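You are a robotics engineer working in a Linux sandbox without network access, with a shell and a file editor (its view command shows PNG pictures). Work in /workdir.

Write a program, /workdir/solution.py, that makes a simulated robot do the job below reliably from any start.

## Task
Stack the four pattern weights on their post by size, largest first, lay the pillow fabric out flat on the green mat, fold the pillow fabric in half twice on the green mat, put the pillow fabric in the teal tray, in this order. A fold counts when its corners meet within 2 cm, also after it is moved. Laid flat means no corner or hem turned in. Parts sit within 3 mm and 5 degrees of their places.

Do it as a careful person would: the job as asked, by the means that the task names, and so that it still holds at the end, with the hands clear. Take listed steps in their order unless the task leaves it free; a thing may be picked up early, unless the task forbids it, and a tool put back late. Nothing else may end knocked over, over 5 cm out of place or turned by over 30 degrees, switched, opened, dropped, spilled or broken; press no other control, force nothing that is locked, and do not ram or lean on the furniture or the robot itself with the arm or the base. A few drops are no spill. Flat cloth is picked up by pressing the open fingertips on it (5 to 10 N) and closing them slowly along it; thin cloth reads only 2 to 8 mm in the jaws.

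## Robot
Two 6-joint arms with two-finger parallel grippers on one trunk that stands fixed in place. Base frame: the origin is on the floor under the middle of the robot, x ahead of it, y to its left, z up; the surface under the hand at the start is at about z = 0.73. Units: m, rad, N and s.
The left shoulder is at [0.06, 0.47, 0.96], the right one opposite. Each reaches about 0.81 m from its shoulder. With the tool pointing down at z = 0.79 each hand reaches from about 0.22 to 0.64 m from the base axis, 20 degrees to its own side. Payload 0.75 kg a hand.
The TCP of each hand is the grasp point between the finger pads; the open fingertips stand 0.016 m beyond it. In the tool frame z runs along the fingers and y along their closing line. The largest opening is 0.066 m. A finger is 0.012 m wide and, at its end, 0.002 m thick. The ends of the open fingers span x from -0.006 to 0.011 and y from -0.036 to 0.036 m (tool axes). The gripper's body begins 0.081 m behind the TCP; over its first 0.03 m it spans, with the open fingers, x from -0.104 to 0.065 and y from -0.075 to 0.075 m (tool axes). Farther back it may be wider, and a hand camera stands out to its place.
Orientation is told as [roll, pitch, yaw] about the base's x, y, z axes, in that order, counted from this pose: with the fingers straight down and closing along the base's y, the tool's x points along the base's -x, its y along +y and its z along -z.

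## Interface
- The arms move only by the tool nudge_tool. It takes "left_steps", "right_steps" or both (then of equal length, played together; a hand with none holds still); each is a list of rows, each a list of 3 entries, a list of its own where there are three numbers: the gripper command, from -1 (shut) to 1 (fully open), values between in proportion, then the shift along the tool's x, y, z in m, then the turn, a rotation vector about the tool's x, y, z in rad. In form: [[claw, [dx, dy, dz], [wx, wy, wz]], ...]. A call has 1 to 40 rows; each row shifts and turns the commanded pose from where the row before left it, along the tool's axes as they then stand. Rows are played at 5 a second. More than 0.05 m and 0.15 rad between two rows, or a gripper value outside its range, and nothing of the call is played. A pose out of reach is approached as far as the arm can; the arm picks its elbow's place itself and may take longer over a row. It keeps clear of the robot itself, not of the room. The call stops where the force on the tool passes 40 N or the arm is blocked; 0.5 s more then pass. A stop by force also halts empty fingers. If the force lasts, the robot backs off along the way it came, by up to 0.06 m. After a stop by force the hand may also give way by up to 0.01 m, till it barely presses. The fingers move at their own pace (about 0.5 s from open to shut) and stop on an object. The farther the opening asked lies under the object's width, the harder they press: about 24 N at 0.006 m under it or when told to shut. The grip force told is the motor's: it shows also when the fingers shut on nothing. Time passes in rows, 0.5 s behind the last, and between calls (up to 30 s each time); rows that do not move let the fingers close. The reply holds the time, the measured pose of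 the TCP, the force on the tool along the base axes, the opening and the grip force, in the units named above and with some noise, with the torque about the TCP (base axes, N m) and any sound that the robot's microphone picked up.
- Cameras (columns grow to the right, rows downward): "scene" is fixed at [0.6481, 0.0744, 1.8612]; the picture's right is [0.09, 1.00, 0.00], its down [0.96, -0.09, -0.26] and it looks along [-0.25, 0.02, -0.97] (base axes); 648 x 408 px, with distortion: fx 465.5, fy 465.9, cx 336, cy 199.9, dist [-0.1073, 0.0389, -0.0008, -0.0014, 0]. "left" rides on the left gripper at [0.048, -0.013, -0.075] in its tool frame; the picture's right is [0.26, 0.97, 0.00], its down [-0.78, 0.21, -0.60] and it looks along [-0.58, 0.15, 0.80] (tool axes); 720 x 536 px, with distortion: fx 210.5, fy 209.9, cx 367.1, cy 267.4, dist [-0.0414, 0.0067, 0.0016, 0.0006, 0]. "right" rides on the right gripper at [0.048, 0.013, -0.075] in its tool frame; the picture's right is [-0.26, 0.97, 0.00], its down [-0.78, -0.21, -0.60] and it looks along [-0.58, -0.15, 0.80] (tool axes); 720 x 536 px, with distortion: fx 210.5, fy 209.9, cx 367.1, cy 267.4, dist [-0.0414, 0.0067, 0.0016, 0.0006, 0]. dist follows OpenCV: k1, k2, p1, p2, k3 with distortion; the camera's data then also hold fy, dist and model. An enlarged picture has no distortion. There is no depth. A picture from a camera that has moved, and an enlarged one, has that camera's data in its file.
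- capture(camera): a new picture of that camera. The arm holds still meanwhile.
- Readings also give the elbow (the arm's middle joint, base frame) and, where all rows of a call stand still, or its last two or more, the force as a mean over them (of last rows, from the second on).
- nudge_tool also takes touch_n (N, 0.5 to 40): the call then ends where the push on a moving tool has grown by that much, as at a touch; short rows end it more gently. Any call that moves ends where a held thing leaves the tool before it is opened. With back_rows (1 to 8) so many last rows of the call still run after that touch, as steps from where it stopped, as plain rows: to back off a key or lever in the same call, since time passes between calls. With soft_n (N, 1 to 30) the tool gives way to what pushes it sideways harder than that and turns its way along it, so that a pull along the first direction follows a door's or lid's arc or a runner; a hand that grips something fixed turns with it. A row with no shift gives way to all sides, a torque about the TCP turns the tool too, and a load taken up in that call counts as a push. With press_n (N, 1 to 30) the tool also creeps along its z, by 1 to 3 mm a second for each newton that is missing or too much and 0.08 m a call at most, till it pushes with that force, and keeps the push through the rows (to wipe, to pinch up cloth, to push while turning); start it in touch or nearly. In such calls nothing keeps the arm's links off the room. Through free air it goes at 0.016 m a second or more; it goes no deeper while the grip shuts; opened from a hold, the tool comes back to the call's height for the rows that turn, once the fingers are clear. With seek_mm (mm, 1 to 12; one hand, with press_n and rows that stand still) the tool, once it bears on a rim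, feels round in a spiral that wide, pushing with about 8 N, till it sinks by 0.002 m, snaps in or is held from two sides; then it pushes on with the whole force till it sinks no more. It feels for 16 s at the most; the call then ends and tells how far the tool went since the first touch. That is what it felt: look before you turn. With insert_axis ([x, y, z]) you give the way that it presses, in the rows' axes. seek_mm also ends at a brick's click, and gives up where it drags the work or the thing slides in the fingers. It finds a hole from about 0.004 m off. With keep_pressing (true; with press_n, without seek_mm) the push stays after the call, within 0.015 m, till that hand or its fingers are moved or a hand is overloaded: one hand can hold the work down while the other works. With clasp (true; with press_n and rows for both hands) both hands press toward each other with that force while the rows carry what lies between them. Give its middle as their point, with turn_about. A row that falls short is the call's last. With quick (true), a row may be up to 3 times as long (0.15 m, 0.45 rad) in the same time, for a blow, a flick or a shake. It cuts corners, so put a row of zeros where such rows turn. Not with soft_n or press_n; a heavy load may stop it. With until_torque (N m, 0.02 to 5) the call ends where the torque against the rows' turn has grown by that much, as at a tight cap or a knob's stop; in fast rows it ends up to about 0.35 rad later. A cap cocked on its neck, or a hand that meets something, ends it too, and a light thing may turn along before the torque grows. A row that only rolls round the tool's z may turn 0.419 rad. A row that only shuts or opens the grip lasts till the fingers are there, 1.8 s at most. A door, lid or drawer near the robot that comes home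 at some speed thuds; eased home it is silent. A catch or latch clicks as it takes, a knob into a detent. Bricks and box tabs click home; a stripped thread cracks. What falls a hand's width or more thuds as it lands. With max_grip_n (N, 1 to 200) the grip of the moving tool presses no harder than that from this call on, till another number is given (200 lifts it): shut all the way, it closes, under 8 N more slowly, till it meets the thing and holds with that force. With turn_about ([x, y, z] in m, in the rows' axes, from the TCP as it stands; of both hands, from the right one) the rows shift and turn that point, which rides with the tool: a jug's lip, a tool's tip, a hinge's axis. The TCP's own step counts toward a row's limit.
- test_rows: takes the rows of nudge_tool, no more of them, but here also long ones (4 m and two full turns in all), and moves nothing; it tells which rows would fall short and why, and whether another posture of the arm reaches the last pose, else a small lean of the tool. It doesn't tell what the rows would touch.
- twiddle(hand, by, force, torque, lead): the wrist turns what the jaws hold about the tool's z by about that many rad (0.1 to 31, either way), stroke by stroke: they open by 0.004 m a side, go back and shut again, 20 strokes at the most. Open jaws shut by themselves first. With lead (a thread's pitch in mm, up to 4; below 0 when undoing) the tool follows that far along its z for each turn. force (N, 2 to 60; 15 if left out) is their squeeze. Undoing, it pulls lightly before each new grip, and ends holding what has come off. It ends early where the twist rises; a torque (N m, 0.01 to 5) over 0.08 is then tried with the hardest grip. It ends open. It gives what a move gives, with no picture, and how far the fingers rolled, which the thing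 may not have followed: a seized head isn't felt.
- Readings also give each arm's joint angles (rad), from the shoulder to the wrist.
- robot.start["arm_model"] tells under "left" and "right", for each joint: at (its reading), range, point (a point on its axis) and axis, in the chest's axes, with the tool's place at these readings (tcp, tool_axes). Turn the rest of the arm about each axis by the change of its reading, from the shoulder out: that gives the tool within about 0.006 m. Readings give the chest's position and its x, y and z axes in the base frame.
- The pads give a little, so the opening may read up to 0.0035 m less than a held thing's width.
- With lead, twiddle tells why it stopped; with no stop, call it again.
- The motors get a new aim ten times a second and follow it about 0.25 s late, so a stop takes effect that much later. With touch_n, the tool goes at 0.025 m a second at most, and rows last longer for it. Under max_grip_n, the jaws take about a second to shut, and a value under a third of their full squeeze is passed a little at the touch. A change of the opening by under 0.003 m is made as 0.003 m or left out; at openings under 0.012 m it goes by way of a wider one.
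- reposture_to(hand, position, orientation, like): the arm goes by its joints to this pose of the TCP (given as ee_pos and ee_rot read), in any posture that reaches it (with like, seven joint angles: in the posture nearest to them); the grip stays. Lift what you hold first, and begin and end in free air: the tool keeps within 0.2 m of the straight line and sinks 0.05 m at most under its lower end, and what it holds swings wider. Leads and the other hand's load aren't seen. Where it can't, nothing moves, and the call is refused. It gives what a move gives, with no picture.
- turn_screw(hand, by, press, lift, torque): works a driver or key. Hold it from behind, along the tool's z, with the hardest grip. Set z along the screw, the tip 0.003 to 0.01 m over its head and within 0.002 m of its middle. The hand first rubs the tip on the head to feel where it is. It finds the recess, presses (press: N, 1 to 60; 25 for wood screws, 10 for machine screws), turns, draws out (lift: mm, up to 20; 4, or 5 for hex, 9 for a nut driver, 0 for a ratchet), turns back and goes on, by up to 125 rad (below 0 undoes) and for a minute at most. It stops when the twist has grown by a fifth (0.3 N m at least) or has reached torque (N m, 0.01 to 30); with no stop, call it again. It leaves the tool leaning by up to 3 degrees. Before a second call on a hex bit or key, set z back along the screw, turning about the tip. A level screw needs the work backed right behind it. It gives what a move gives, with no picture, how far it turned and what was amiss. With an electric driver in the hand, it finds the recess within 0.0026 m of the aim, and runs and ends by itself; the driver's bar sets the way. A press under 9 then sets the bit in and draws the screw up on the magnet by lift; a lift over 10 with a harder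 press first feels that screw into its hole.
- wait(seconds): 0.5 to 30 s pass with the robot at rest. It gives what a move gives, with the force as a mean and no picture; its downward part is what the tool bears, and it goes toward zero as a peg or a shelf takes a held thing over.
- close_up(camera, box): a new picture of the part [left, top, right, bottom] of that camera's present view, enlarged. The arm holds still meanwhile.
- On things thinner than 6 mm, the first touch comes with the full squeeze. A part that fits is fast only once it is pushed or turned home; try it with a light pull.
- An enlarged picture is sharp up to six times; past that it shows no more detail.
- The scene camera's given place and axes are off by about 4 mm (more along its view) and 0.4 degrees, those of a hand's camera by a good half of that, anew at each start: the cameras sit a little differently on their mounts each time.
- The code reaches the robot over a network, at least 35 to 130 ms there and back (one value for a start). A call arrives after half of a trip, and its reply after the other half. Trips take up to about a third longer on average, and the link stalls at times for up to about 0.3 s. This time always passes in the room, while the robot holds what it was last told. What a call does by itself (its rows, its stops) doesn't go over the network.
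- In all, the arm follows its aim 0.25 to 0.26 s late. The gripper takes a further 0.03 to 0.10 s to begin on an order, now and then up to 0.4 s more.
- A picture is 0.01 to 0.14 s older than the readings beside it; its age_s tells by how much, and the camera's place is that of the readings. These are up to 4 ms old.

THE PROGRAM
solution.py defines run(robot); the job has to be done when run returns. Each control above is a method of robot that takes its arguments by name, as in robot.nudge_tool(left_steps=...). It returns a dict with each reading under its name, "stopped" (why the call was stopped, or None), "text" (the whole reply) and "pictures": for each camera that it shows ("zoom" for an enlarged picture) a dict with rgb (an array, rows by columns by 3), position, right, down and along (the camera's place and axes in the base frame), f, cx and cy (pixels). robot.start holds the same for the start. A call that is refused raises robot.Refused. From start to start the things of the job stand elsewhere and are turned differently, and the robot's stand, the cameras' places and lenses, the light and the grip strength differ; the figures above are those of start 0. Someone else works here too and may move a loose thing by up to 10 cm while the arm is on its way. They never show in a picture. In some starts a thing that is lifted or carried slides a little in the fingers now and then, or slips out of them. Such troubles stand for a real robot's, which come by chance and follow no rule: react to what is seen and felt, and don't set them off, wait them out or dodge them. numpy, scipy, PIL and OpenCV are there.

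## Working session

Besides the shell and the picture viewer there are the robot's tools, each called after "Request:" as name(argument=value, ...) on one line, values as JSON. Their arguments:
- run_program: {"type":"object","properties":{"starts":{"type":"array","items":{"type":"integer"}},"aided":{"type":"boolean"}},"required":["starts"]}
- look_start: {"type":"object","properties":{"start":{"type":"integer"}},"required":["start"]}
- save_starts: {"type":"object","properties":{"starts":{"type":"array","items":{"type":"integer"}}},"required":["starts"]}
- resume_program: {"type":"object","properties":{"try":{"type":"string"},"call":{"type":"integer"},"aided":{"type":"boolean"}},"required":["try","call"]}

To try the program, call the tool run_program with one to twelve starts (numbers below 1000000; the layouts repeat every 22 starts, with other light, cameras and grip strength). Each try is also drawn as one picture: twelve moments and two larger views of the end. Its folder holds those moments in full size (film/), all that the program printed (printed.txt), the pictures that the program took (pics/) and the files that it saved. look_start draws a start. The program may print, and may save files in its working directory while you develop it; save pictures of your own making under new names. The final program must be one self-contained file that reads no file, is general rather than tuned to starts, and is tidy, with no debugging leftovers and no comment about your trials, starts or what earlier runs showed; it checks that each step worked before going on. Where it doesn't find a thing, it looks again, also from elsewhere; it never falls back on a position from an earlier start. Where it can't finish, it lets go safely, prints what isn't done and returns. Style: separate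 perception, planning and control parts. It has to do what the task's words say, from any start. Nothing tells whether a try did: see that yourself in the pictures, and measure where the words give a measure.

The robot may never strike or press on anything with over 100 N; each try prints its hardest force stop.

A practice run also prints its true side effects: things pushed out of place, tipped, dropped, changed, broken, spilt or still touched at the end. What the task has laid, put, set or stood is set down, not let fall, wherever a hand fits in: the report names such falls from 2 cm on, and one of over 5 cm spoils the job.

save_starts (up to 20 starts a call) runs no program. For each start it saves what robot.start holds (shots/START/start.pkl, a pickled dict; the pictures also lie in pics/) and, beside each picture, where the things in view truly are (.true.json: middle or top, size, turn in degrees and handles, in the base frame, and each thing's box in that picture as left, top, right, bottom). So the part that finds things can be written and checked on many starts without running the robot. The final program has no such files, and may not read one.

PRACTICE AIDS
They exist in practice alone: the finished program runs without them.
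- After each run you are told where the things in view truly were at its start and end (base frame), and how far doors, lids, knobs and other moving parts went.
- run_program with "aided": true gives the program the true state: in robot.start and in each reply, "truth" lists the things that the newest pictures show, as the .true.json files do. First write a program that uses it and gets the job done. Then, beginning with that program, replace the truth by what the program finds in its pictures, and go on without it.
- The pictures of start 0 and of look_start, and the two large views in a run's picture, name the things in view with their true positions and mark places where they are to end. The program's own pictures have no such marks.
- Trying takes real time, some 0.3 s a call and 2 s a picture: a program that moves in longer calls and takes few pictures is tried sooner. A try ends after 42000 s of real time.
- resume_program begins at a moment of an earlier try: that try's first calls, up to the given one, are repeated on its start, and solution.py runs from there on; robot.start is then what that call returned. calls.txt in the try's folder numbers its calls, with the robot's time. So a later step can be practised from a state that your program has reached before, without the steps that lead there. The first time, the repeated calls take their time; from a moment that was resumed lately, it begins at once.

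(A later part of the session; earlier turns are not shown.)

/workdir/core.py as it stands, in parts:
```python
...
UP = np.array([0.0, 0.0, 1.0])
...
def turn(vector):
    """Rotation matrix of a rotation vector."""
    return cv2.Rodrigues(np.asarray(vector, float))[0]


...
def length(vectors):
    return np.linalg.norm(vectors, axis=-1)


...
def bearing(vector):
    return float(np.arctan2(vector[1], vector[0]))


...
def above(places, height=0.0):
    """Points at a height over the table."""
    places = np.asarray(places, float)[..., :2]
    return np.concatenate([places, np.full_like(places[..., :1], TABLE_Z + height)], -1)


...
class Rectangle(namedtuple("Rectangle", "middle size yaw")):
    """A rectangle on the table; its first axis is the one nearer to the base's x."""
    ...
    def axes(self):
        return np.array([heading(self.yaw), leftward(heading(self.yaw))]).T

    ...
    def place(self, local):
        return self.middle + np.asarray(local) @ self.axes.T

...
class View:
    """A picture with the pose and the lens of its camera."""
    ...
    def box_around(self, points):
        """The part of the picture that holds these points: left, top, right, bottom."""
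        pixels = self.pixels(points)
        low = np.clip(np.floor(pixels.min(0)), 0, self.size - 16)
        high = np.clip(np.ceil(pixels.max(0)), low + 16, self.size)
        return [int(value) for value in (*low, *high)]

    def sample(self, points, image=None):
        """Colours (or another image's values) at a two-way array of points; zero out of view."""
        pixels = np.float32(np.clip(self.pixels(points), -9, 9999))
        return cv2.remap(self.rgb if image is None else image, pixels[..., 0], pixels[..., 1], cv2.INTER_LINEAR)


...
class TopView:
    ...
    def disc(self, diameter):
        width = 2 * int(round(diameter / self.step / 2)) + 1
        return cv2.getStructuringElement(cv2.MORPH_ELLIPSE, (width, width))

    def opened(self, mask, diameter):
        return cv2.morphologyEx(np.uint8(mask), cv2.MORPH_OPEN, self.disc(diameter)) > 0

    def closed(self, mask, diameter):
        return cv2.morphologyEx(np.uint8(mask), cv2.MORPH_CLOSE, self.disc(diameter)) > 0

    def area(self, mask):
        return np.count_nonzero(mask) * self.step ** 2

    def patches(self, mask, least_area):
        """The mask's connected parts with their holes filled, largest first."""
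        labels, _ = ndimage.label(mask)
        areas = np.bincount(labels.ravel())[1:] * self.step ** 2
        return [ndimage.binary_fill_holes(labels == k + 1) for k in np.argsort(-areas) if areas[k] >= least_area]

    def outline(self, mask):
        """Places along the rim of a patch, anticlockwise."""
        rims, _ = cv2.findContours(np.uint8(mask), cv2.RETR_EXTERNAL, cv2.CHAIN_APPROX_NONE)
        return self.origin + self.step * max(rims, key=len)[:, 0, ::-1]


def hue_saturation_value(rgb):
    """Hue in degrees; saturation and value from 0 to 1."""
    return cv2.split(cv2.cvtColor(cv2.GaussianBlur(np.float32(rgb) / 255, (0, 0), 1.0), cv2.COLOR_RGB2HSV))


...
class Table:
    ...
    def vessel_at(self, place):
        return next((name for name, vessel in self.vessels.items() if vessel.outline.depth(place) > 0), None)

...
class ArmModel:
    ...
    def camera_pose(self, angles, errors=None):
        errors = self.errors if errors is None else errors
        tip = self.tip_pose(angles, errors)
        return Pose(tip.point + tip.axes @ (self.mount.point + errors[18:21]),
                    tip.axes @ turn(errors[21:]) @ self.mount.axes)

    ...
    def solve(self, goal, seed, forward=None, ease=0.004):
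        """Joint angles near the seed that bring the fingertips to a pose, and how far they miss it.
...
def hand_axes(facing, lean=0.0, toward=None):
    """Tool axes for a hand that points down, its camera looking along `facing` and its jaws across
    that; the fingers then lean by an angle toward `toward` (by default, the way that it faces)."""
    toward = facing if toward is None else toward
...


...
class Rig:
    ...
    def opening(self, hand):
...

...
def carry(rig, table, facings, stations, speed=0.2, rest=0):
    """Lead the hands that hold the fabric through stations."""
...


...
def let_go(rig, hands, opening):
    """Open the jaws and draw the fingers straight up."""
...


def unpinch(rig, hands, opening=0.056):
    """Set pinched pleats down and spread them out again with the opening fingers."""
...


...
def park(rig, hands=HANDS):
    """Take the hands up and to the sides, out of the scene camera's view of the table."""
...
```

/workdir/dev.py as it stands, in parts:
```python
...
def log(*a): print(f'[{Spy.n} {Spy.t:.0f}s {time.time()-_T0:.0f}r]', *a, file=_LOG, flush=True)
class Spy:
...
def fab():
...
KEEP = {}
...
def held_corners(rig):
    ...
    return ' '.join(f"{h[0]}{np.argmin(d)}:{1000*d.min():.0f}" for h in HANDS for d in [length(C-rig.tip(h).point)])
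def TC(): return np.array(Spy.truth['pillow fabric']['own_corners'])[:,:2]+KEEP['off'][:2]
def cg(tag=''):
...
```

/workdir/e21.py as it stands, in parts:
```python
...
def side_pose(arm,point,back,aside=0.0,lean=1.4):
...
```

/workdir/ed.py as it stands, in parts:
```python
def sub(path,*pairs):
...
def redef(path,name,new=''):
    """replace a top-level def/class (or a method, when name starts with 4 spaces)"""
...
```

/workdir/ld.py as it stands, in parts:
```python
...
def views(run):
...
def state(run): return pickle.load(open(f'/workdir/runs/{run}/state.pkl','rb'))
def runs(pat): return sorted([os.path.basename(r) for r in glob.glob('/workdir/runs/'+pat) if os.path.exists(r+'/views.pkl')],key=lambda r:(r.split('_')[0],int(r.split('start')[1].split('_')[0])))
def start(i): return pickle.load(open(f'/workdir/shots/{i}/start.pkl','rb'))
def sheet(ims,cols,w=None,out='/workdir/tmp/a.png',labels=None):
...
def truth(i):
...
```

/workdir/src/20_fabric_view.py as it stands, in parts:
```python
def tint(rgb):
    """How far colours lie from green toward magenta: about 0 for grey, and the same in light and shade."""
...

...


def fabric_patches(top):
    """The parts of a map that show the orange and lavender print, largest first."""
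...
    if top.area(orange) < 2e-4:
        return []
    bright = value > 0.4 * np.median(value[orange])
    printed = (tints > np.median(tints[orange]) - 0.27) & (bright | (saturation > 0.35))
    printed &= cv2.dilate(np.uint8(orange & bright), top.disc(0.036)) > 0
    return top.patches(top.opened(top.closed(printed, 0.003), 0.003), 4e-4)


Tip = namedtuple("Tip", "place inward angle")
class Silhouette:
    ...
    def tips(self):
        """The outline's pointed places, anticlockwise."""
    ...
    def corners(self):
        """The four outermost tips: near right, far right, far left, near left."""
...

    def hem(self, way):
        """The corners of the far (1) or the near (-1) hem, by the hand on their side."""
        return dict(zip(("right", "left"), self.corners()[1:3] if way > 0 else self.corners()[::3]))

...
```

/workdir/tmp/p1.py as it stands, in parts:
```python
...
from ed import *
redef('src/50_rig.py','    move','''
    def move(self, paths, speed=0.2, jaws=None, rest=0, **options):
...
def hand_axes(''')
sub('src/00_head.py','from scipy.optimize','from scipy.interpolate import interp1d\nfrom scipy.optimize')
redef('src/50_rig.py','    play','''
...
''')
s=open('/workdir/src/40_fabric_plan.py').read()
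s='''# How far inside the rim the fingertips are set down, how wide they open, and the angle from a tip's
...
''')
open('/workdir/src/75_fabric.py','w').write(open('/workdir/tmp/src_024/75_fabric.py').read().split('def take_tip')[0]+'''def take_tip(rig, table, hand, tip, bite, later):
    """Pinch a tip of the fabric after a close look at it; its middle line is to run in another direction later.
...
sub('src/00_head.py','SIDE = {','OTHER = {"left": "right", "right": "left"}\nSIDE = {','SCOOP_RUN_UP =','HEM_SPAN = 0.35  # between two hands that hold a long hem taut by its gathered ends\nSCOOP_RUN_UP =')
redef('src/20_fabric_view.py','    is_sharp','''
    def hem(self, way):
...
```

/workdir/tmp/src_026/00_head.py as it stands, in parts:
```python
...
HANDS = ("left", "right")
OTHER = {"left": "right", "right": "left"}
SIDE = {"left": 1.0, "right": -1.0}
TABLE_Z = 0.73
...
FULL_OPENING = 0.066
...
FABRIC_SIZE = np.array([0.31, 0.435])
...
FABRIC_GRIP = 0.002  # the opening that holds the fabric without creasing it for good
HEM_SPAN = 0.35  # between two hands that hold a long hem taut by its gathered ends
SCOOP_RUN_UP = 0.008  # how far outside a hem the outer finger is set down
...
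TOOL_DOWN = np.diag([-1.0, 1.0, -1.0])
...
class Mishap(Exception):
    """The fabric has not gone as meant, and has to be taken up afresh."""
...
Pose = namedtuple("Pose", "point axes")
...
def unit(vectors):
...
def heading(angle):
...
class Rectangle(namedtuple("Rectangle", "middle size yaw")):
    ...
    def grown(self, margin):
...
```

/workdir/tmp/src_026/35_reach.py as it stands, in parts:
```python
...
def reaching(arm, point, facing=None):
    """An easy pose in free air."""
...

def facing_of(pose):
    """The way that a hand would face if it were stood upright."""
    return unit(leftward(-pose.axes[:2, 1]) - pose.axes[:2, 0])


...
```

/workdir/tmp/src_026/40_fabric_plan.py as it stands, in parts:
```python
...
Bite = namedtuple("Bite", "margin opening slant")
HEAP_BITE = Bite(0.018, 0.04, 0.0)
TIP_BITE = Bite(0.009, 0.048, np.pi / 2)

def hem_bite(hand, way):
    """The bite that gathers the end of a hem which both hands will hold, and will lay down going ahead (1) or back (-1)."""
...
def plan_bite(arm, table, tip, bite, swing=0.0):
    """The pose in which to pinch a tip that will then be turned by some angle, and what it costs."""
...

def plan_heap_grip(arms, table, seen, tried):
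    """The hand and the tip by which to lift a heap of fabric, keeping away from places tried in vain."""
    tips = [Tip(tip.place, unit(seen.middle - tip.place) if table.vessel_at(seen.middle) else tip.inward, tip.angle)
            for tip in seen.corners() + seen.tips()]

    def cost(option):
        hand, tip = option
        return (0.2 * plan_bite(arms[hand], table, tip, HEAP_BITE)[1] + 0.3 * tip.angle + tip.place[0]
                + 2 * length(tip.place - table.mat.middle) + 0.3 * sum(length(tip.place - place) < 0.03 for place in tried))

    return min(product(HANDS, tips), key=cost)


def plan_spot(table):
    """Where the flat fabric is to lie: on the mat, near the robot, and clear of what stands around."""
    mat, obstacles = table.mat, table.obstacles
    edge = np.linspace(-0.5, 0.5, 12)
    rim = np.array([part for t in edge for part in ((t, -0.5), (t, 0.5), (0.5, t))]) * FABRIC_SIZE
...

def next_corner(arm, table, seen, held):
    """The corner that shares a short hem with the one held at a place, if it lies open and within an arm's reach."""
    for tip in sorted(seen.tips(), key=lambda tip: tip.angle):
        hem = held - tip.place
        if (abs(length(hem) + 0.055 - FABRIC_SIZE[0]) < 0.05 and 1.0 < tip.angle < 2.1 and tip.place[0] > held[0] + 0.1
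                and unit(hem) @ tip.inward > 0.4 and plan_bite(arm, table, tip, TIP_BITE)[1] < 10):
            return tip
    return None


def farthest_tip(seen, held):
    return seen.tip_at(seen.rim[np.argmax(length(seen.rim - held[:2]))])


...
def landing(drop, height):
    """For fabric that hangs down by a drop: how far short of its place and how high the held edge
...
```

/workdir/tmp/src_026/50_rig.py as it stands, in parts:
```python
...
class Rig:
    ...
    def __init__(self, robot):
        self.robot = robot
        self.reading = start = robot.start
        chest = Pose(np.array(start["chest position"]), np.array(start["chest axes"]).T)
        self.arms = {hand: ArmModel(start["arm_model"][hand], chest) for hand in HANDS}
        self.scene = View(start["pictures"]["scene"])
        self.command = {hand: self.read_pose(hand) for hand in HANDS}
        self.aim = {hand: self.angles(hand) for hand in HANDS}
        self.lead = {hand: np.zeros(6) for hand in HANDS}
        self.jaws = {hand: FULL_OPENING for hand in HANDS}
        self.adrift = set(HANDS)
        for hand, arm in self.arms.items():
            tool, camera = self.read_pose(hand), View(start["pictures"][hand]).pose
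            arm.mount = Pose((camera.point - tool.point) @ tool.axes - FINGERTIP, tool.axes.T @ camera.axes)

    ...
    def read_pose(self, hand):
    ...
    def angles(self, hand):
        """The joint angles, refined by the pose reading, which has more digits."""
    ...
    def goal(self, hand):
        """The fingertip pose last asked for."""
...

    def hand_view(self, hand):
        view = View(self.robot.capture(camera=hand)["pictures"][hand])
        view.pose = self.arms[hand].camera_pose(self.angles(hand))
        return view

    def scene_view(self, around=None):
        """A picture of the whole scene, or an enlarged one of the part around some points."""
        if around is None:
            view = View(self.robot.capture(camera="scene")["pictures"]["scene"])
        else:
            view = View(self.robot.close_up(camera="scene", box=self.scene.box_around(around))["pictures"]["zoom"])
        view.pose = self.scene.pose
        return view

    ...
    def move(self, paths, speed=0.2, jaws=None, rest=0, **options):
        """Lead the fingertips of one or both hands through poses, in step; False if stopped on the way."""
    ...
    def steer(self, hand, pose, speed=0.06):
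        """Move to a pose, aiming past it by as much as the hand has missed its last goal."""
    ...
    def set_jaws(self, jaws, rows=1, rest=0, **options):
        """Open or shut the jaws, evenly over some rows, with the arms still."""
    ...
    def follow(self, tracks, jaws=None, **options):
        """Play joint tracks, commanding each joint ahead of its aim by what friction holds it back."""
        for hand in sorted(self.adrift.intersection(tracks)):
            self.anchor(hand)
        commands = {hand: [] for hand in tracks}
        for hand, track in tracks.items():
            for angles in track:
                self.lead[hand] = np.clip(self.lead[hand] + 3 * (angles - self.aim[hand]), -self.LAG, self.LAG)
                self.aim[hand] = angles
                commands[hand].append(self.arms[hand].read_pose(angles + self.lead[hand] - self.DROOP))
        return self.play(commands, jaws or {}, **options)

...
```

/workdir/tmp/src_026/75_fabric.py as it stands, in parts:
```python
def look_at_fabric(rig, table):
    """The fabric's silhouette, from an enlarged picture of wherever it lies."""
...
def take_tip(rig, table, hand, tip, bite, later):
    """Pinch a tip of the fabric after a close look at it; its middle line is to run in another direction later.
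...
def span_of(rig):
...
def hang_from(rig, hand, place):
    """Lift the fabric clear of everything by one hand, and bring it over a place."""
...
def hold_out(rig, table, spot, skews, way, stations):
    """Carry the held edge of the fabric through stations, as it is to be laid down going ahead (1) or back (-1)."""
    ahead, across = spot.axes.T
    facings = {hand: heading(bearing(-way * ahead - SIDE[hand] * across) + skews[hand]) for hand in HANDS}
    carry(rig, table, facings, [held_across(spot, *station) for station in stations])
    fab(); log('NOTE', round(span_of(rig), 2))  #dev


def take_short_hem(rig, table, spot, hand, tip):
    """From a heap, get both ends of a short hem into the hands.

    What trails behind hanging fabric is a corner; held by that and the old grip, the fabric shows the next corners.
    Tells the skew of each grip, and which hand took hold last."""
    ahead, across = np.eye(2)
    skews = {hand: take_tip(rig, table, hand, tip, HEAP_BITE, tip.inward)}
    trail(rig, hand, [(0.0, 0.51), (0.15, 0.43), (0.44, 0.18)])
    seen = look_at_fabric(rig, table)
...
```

```bash
cd /workdir && cp -r src tmp/src_026 && python3 - <<'E'
from ed import *
redef('src/20_fabric_view.py','fabric_patches','''
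def orange_coloured(rgb):
    hue, saturation, _ = hue_saturation_value(rgb)
    return (hue > 5) & (hue < 28) & (saturation > 0.4) & (tint(rgb) > 0.13)


def fabric_patches(top):
    """The parts of a map that show the orange and lavender print, largest first."""
    _, saturation, value = hue_saturation_value(top.rgb)
    tints, orange = tint(top.rgb), orange_coloured(top.rgb)
    if top.area(orange) < 2e-4:
        return []
    bright = value > 0.4 * np.median(value[orange])
    printed = (tints > np.median(tints[orange]) - 0.27) & (bright | (saturation > 0.35))
    printed &= cv2.dilate(np.uint8(orange & bright), top.disc(0.036)) > 0
    return top.patches(top.opened(top.closed(printed, 0.003), 0.003), 4e-4)
''')
E
./mk.py && cat > tmp/h1.py <<'E'
import sys; sys.path.insert(0,'/workdir')
from ld import *
ims=[];lab=[]
for r in runs('026*'):
    V=[v for v in views(r) if v.hand=='right' and abs(v.tips['right'].axes[2,2])<0.3 and v.opening['right']>0.05]
    for v in V[:4:3][:2]:
        m=orange_coloured(v.rgb); h,s,val=hue_saturation_value(v.rgb); m2=(h>3)&(h<32)&(s>0.25)&(val>0.1)&(tint(v.rgb)>0.06)
        im=v.rgb.copy(); o=im.copy(); o[m2]=(0,255,255); o[m]=(0,0,255)
        ims+= [np.hstack([im[60:420,250:490],o[60:420,250:490]])]; lab+=[f'{r[9:]}:{v.n}']
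sheet(ims[:16],4,labels=lab)
E
python3 tmp/h1.py
```

```text
(no output)
```

View /workdir/tmp/a.png

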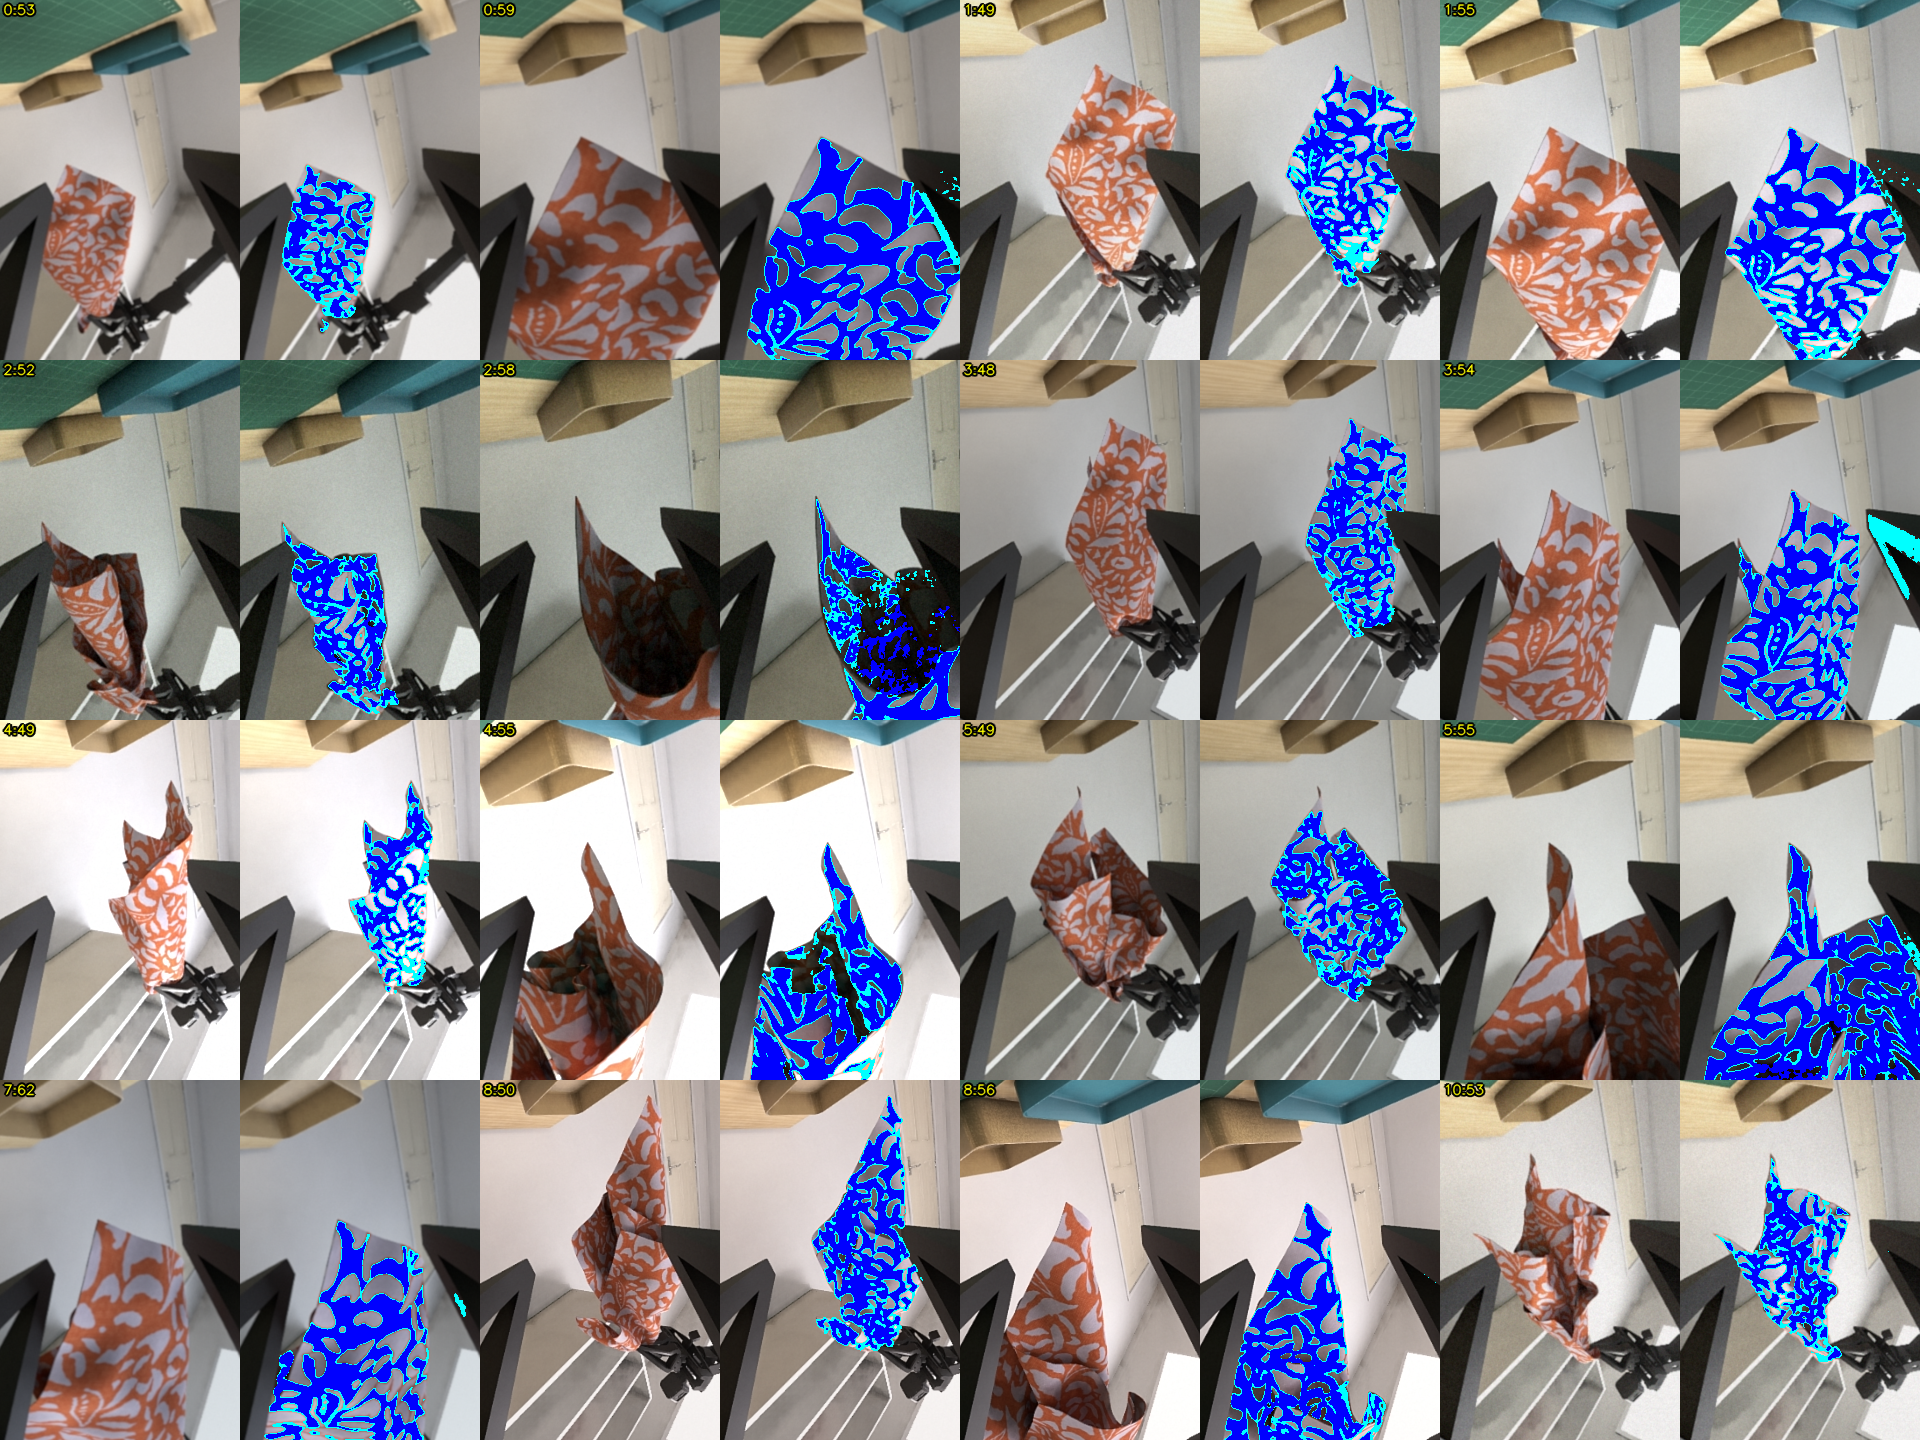

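```bash
cd /workdir && cat >> src/20_fabric_view.py <<'E'
def hanging_tip(views, region, heights):
    """The lowest point of fabric that hangs over a region, between two heights, as all the pictures
    allow it; None if none hangs there."""
    step = 0.003
    local = np.array(list(product(*(np.arange(-half, half + step / 2, step) for half in region.size / 2))))
    points = np.array([above(region.place(local), height) for height in np.arange(*heights, step)])
    masks = [cv2.erode(cv2.dilate(255 * np.uint8(orange_coloured(view.rgb)), np.ones((13, 13))), np.ones((9, 9)))
             for view in views]
    filled = np.all([view.sample(points, mask) > 127 for view, mask in zip(views, masks)], axis=0)
    levels = np.nonzero(filled.any(1))[0]
    levels = max(np.split(levels, 1 + np.nonzero(np.diff(levels) * step > 0.025)[0]), key=len)
    if len(levels) * step < 0.015:
        return None
    lowest, body = points[levels[0]][filled[levels[0]]][0], points[filled]
    return np.r_[body[length(body - lowest) < 0.025, :2].mean(0), lowest[2]]


E
./mk.py && cat > tmp/h2.py <<'E'
import sys; sys.path.insert(0,'/workdir')
from ld import *
for r in runs('026*'):
    off=state(r)['keep']['off']; A=[v for v in views(r) if v.hand=='right' and v.n>45]
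    for k,v in enumerate(A):
        if k>=5 and v.opening['right']<0.01 and A[k-1].opening['right']>0.05:
            a,b,c,d=A[k-5:k-1]
            T=lambda v: min(np.array(v.truth['pillow fabric']['own_corners'])+off,key=lambda p:p[2])
            top=a.tips['left'].point; yaw=bearing(top[:2]-[0.06,-0.47]); t0=time.time()
            e=lambda p,v: None if p is None else (1000*(p-T(v))@turn(yaw*UP)).round().astype(int).tolist()
            p1=hanging_tip([a],Rectangle(top[:2],np.array([0,0.24]),yaw),(0.01,0.45))
            p2=hanging_tip([b,c],Rectangle(top[:2],np.array([0.22,0.22]),yaw),(0.07,0.22))
            p4=hanging_tip([b,c,d],Rectangle(top[:2],np.array([0.22,0.22]),yaw),(0.07,0.22))
            p3=hanging_tip([d],Rectangle(T(d)[:2],np.array([0,0.06]),yaw),(0.11,0.2))
            print(r[9:],a.n,e(p1,a),e(p2,c),e(p4,d),e(p3,d),'swing',(1000*(T(b)-T(c))).round(),(1000*(T(c)-T(d))).round(),round(time.time()-t0,2))
E
python3 tmp/h2.py
```

```text
0 49 [43, 6, -5] [-8, 0, 4] [-7, 0, 3] [0, 1, 1] swing [-6. -3.  1.] [ 0.  0. -1.] 0.12
1 49 [47, -7, -6] [-17, -1, 0] [-10, 0, -1] [0, 2, 0] swing [ 0. -3.  0.] [ 0.  0. -1.] 0.11
1 83 [-10, -9, 9] [-104, -2, 1] [-9, 1, 1] [0, 1, 2] swing [ 0. -1.  0.] [2. 0. 0.] 0.12
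2 48 [1, -7, 8] None None [0, 1, 15] swing [-1.  0.  0.] [0. 0. 0.] 0.11
2 90 [13, 7, 18] [-51, 30, 18] [-50, 29, 18] [0, 3, 22] swing [ 0.  1. -1.] [0. 0. 0.] 0.11
3 48 [22, 4, -3] [-80, -10, 10] [-80, -10, 10] [0, 1, 2] swing [-1.  0.  1.] [0. 0. 0.] 0.11
3 87 [30, -5, 10] [-3, 2, -1] [-11, 3, 1] [0, 1, 2] swing [ 0. -1. -1.] [ 0.  0. -1.] 0.11
4 49 [-24, -6, 8] [-3, 0, 7] [-4, 0, 8] [0, -2, 3] swing [-1.  0.  0.] [0. 0. 1.] 0.12
5 49 [-15, -7, 27] [-4, 2, 5] [-3, 2, 5] [0, 2, 3] swing [-2. -1.  0.] [0. 1. 0.] 0.11
5 91 [-23, 11, 4] [-7, -2, 1] [-7, -2, 1] [0, -3, 2] swing [ 0. -1.  0.] [0. 0. 0.] 0.12
7 49 [27, 3, 9] [125, 13, -14] [125, 13, -14] None swing [1. 1. 0.] [0. 0. 0.] 0.11
7 88 [-9, 11, 3] None None None swing [ 1. -2.  1.] [1. 1. 1.] 0.11
8 50 [4, 1, 0] [-6, -1, 1] [-6, -1, 2] [0, 0, 0] swing [-1.  0.  0.] [0. 0. 1.] 0.11
8 90 None None None None swing [0. 0. 0.] [-38. 278.   0.] 0.11
10 53 [-33, -18, 17] [-125, -27, 42] [-100, 18, 54] [0, 0, 4] swing [ 0. -1.  0.] [0. 0. 0.] 0.12
13 49 [-16, -6, 29] None None None swing [ 2. -1.  1.] [2. 5. 1.] 0.11
13 89 [-38, -14, 9] [59, -6, -19] [5, -9, -1] [0, -12, 0] swing [-2. -3.  0.] [2. 1. 0.] 0.11
16 51 [-48, 11, 40] [52, 0, 7] [55, -2, 7] [0, 5, 29] swing [1. 2. 0.] [0. 0. 0.] 0.11
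16 98 [27, -14, 29] None None None swing [0. 2. 1.] [0. 0. 2.] 0.11
18 51 [12, -2, -3] [-12, -4, 0] [-8, -3, 0] [0, -2, 1] swing [2. 1. 0.] [-1. -1.  0.] 0.12
```

```bash
cd /workdir && python3 - <<'E'
from ed import *
sub('src/00_head.py','HEM_SPAN = 0.35 ','AIR_GRIP = 0.0008  # the opening that holds a single corner\nHEM_SPAN = 0.35 ')
sub('src/50_rig.py','''        self.scene = View(start["pictures"]["scene"])
''','''        self.cameras = {name: View(start["pictures"][name]) for name in ("scene", *HANDS)}
        self.scene = self.cameras["scene"]
''','View(start["pictures"][hand]).pose','self.cameras[hand].pose')
redef('src/50_rig.py','    hand_view','''
    def view(self, camera, around):
        """A camera's whole picture, or an enlarged one of the part around some points."""
        if around is None:
            view = View(self.robot.capture(camera=camera)["pictures"][camera])
        else:
            box = self.cameras[camera].box_around(around)
            view = View(self.robot.close_up(camera=camera, box=box)["pictures"]["zoom"])
        view.pose = self.cameras[camera].pose
        return view

    def hand_view(self, hand, around=None):
        self.cameras[hand].pose = self.arms[hand].camera_pose(self.angles(hand))
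        return self.view(hand, around)
''')
redef('src/50_rig.py','    scene_view','''
    def scene_view(self, around=None):
        return self.view("scene", around)
''')
sub('src/50_rig.py','''            self.anchor(hand)
''','''            if self.goal(hand).point[2] > TABLE_Z + 0.025:
                self.anchor(hand, self.aim[hand])
''')
redef('src/50_rig.py','    anchor','''
    def swing(self, hand, pose):
        """Go to a pose in free air by the joints: rows cannot lead the wrist through its straight posture."""
        if not self.anchor(hand, self.arms[hand].solve(pose, self.aim[hand] * [1, 1, 1, 0, 1, 0])[0]):
            raise Mishap("an arm cannot take its posture")

    def anchor(self, hand, angles):
        """Set an arm's command outright. Rows are relative to it, and it is unknown at first and after a stop."""
        pose = self.arms[hand].read_pose(angles - self.DROOP)
        orientation = Rotation.from_matrix(pose.axes @ TOOL_DOWN).as_euler("xyz")
        try:
            self.reading = self.robot.reposture_to(hand=hand, position=pose.point.tolist(),
                                                   orientation=orientation.tolist(),
                                                   like=np.insert(angles, 2, 0.0).tolist())
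        except self.robot.Refused:
            log('NOTE REFUSED', traceback.format_exc()[-200:].strip().splitlines()[-1])  #dev
            return False
        self.command[hand], self.aim[hand] = pose, angles
        self.adrift.discard(hand)
        return True
''')
sub('src/35_reach.py','def facing_of(','''def side_pose(arm, point, back=0.0, aside=0.0, lean=1.4):
    """A nearly level hand in line with its arm, some way back from a point and swung aside about the shoulder."""
    outward = heading(bearing(arm.outward(point)) + aside)
    place = arm.shoulder[:2] + (length(point[:2] - arm.shoulder[:2]) - back) * outward
    return Pose(np.r_[place, point[2]], hand_axes(outward, lean))


def facing_of(''')
sub('src/40_fabric_plan.py','HEAP_BITE = Bite(0.018, 0.04, 0.0)\nTIP_BITE = Bite(0.009, 0.048, np.pi / 2)','HEAP_BITE = Bite(0.014, 0.04, np.pi / 2)')
redef('src/40_fabric_plan.py','plan_heap_grip','''
def plan_heap_grip(arms, table, seen, tried):
    """The hand and the place on its rim by which to lift a heap of fabric, away from places tried in vain.

    In a vessel the fingers have most room at the middle of a side."""
    tips = seen.corners() + seen.tips()
    if table.vessel_at(seen.middle):
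        axes = seen.box.axes.T
        tips = [Tip(seen.rim_toward(side), -side, np.pi) for side in (*axes, *-axes)]

    def cost(option):
        hand, tip = option
        return (0.03 * plan_bite(arms[hand], table, tip, HEAP_BITE)[1] + 0.5 * abs(tip.angle - np.pi / 2)
                + abs(table.mat.local(tip.place)[1]) + 0.1 * sum(length(tip.place - place) < 0.03 for place in tried))

    return min(product(HANDS, tips), key=cost)
''')
sub('src/20_fabric_view.py','    def hem(self, way):','''    def rim_toward(self, direction):
        """Where a line from the middle leaves the outline."""
        return self.rim[np.argmax(unit(self.rim - self.middle) @ direction)]

    def hem(self, way):''')
redef('src/40_fabric_plan.py','next_corner','''
def next_corner(arm, table, seen, held):
    """Of the corners that trail toward the robot, the one most likely to share a long hem with a held one."""
    tips = [tip for tip in seen.tips() if tip.angle < 2.1 and tip.place[0] < seen.rim[:, 0].min() + 0.06
            and length(tip.place - held[:2]) > 0.2 and plan_bite(arm, table, tip, HEAP_BITE)[1] < 10]
    return min(tips, key=lambda tip: abs(length(above(tip.place) - held) - HEM_SPAN - 0.03), default=None)
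''')
redef('src/40_fabric_plan.py','farthest_tip')
redef('src/75_fabric.py','take_short_hem','''
def sight_hanging_tip(rig, hand, twist):
    """Turn the hanging fabric, bring its lowest tip to the height of a level hand, and find it; None if it is gone."""
    arm, holder = rig.arms[hand], rig.arms[OTHER[hand]]
    top = rig.goal(OTHER[hand]).point
    region = Rectangle(top[:2], np.full(2, 0.22), bearing(arm.outward(top)))
    rig.move({hand: side_pose(arm, above(top, 0.28), 0.2)}, jaws={hand: FULL_OPENING})
    tip = hanging_tip([rig.hand_view(hand)], region._replace(size=region.size * [0, 1]), (0.01, 0.42))
    if tip is None:
        return None
    rise = min(TABLE_Z + 0.15 - tip[2], TABLE_Z + 0.63 - top[2])
    height = tip[2] + rise - TABLE_Z
    facing = heading(bearing(holder.outward(top)) + twist)
    rig.move({OTHER[hand]: reaching(holder, top + rise * UP, facing)}, rest=2)
    views = []
    for aside in (-0.13, 0.22, 0.03):
        rig.move({hand: side_pose(arm, above(top, height + 0.05), 0.15, SIDE[hand] * aside)}, rest=1)
        views.append(rig.hand_view(hand, np.concatenate([above(region.grown(-0.03).corners, height + way)
                                                         for way in (-0.05, 0.04)])))
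    return hanging_tip(views, region, (max(height - 0.06, 0.08), height + 0.05))


def take_hanging_corner(rig, hand):
    """Take the lowest corner of the fabric that hangs from the other hand; tells the way from grip to grip."""
    arm, holder = rig.arms[hand], OTHER[hand]
    clear = side_pose(arm, above(rig.goal(holder).point, 0.28), 0.2)
    rig.swing(hand, clear)
    for twist in (0.0, 0.7, -0.7):
        tip = sight_hanging_tip(rig, hand, twist)
        log('NOTE tip', tip_error(rig, hand, tip))  #dev
        if tip is None:
            continue
        grip = tip + 0.022 * UP
        rig.move({hand: [side_pose(arm, grip, back) for back in (0.09, 0.03)]})
        rig.hand_view(hand)  #dev
        rig.steer(hand, side_pose(arm, grip, -0.016))
        rig.set_jaws({hand: AIR_GRIP}, rows=3)
        log('PINCHED', hand, rig.opening(hand))  #dev
        if rig.opening(hand) > AIR_GRIP + 0.0003:
            chord, grip = span_of(rig), grip + 0.05 * UP
            aslant = grip + (chord - 0.04) * unit([0, SIDE[holder], 1])
            rig.move({hand: side_pose(arm, grip), holder: reaching(rig.arms[holder], aslant, facing_of(rig.goal(holder)))})
            rig.swing(hand, side_pose(arm, grip + 0.02 * UP, lean=0.4))
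            return chord
        rig.set_jaws({hand: FULL_OPENING})
        rig.move({hand: side_pose(arm, grip, 0.12)})
    rig.swing(hand, side_pose(arm, clear.point, lean=0.3))
    raise Mishap("no corner of the fabric hangs free")
''')
redef('src/75_fabric.py','unfurl','''
def unfurl(rig, table, spot, mover, tip):
    """Open a heap out. One hand keeps the corner that hangs lowest; the fabric is then trailed over the mat
    so that the other hand can take the next corner, till they have a long hem between them."""
    keeper = OTHER[mover]
    ahead, across = np.eye(2)
    take_tip(rig, table, mover, tip, HEAP_BITE, tip.inward)
    hang_from(rig, mover, np.array([0.44, 0.03 * SIDE[mover]]))
    chord, drop = take_hanging_corner(rig, keeper), 0.37
    skews = {keeper: 0.0, mover: bearing(facing_of(rig.goal(mover))) + SIDE[mover] * np.pi / 2}
    lane = Rectangle(np.array([0.3, spot.middle[1] / 2]), None, 0.0)
    for _ in range(3):
        span = np.clip(chord - 0.012, 0.24, 0.42)
        hold_out(rig, table, lane, skews, 0, [(0.12, span - 0.01, drop + 0.03), (0.0, span, drop + 0.03)])
        hold_out(rig, table, lane, skews, 0, [(0.0, span, drop), (0.31, span, drop - 0.28)])
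        carry(rig, table, {mover: facing_of(rig.goal(mover))}, [{mover: above(rig.goal(mover).point, 0.04)}])
        let_go(rig, [mover], 0.04)
        park(rig, [mover])
        corner = next_corner(rig.arms[mover], table, look_at_fabric(rig, table), rig.goal(keeper).point)
        if corner is None:
            break
        chord = length(above(corner.place) - rig.goal(keeper).point)
        log('NOTE', held_corners(rig), f'{chord:.3f}', which_corner(corner))  #dev
        skews[mover] = take_tip(rig, table, mover, corner, hem_bite(mover, -1), ahead - SIDE[mover] * across)
        if 0.31 < chord < FABRIC_SIZE[1]:
            lay_out(rig, table, spot, skews, -1, HEM_SPAN + 0.015)
            return
        chord, drop = chord - 0.03, 0.43 if chord < 0.31 else 0.37
        lane = lane._replace(middle=np.array([0.3, 0.05 * SIDE[mover]]))
    raise Mishap("the fabric shows no long hem")
''')
redef('src/75_fabric.py','lay_out','''
def lay_out(rig, table, spot, skews, way, span=HEM_SPAN):
    """Hang the fabric up by the long hem in the hands, and lay it on its spot going ahead (1) or back (-1)."""
    carry(rig, table, {hand: facing_of(rig.goal(hand)) for hand in HANDS},
          [{hand: above(rig.goal(hand).point, 0.14) for hand in HANDS}])
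    stations = [(way * (0.14 - short), span, height) for short, height in landing(0.3, 0.006)]
    hold_out(rig, table, spot, skews, way, [(0.0, span - 0.005, 0.37), stations[0]])
    hold_out(rig, table, spot, skews, way, stations[1:])
    unpinch(rig, HANDS)
''')
sub('src/75_fabric.py','for station in stations])\n    fab(); log(\'NOTE\', round(span_of(rig), 2))  #dev','for station in stations], 0.15, rest=2)\n    fab()  #dev')
sub('dev.py','def TC():','''def tip_error(rig,h,tip):
    if not Spy.truth: return tip
    C=np.array(Spy.truth['pillow fabric']['own_corners'])+KEEP['off']; k=np.argmin(C[:,2]); top=rig.tip(OTHER[h]).point
    return str((1000*(top[2]-C[:,2])).round().astype(int).tolist()).replace(' ','')+('None' if tip is None else str((1000*(tip-C[k])@turn(bearing(rig.arms[h].outward(top))*UP)).round().astype(int).tolist()).replace(' ',''))
def which_corner(tip):
    if not Spy.truth: return ''
    d=length(TC()-tip.place); return f'c{np.argmin(d)}:{1000*d.min():.0f}'
def TC():''')
E
sed -n '/^def trail/,/^def hold_out/p' src/75_fabric.py | head -5; python3 - <<'E'
import json,glob
for f in sorted(glob.glob('/workdir/runs/026_start4/pics/*zoom*json'))[:1]+sorted(glob.glob('/workdir/runs/026_start4/pics/*scene.json'))[:1]: print(open(f).read()[:500])
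E
python3 pick.py 021 5 8:192-253 2>&1 | tail -1
```

```text
def trail(rig, hand, stations):
    """Trail the fabric from the other hand's side across the mat; stations tell the way gone and the height."""
    hang_from(rig, hand, np.array([0.42, -0.15 * SIDE[hand]]))
    first = rig.goal(hand).point[:2]
    rig.move({hand: [reaching(rig.arms[hand], above(first + (0.0, SIDE[hand] * way), height)) for way, height in stations]})
{"position": [0.6525, -0.0852, 1.8594], "right": [0.3681, 0.9298, 0.0], "down": [0.8908, -0.3527, -0.2867], "along": [-0.2666, 0.1055, -0.958], "f": 726.8, "cx": 324.3, "cy": 93.1, "age_s": 0.115}
{"position": [0.6525, -0.0852, 1.8594], "right": [0.3681, 0.9298, 0.0], "down": [0.8908, -0.3527, -0.2867], "along": [-0.2666, 0.1055, -0.958], "f": 377.4, "cx": 336.0, "cy": 199.9, "fy": 377.7, "dist": [-0.1073, 0.0389, -0.0008, -0.0014, 0], "model": "radial", "age_s": 0.1}
```

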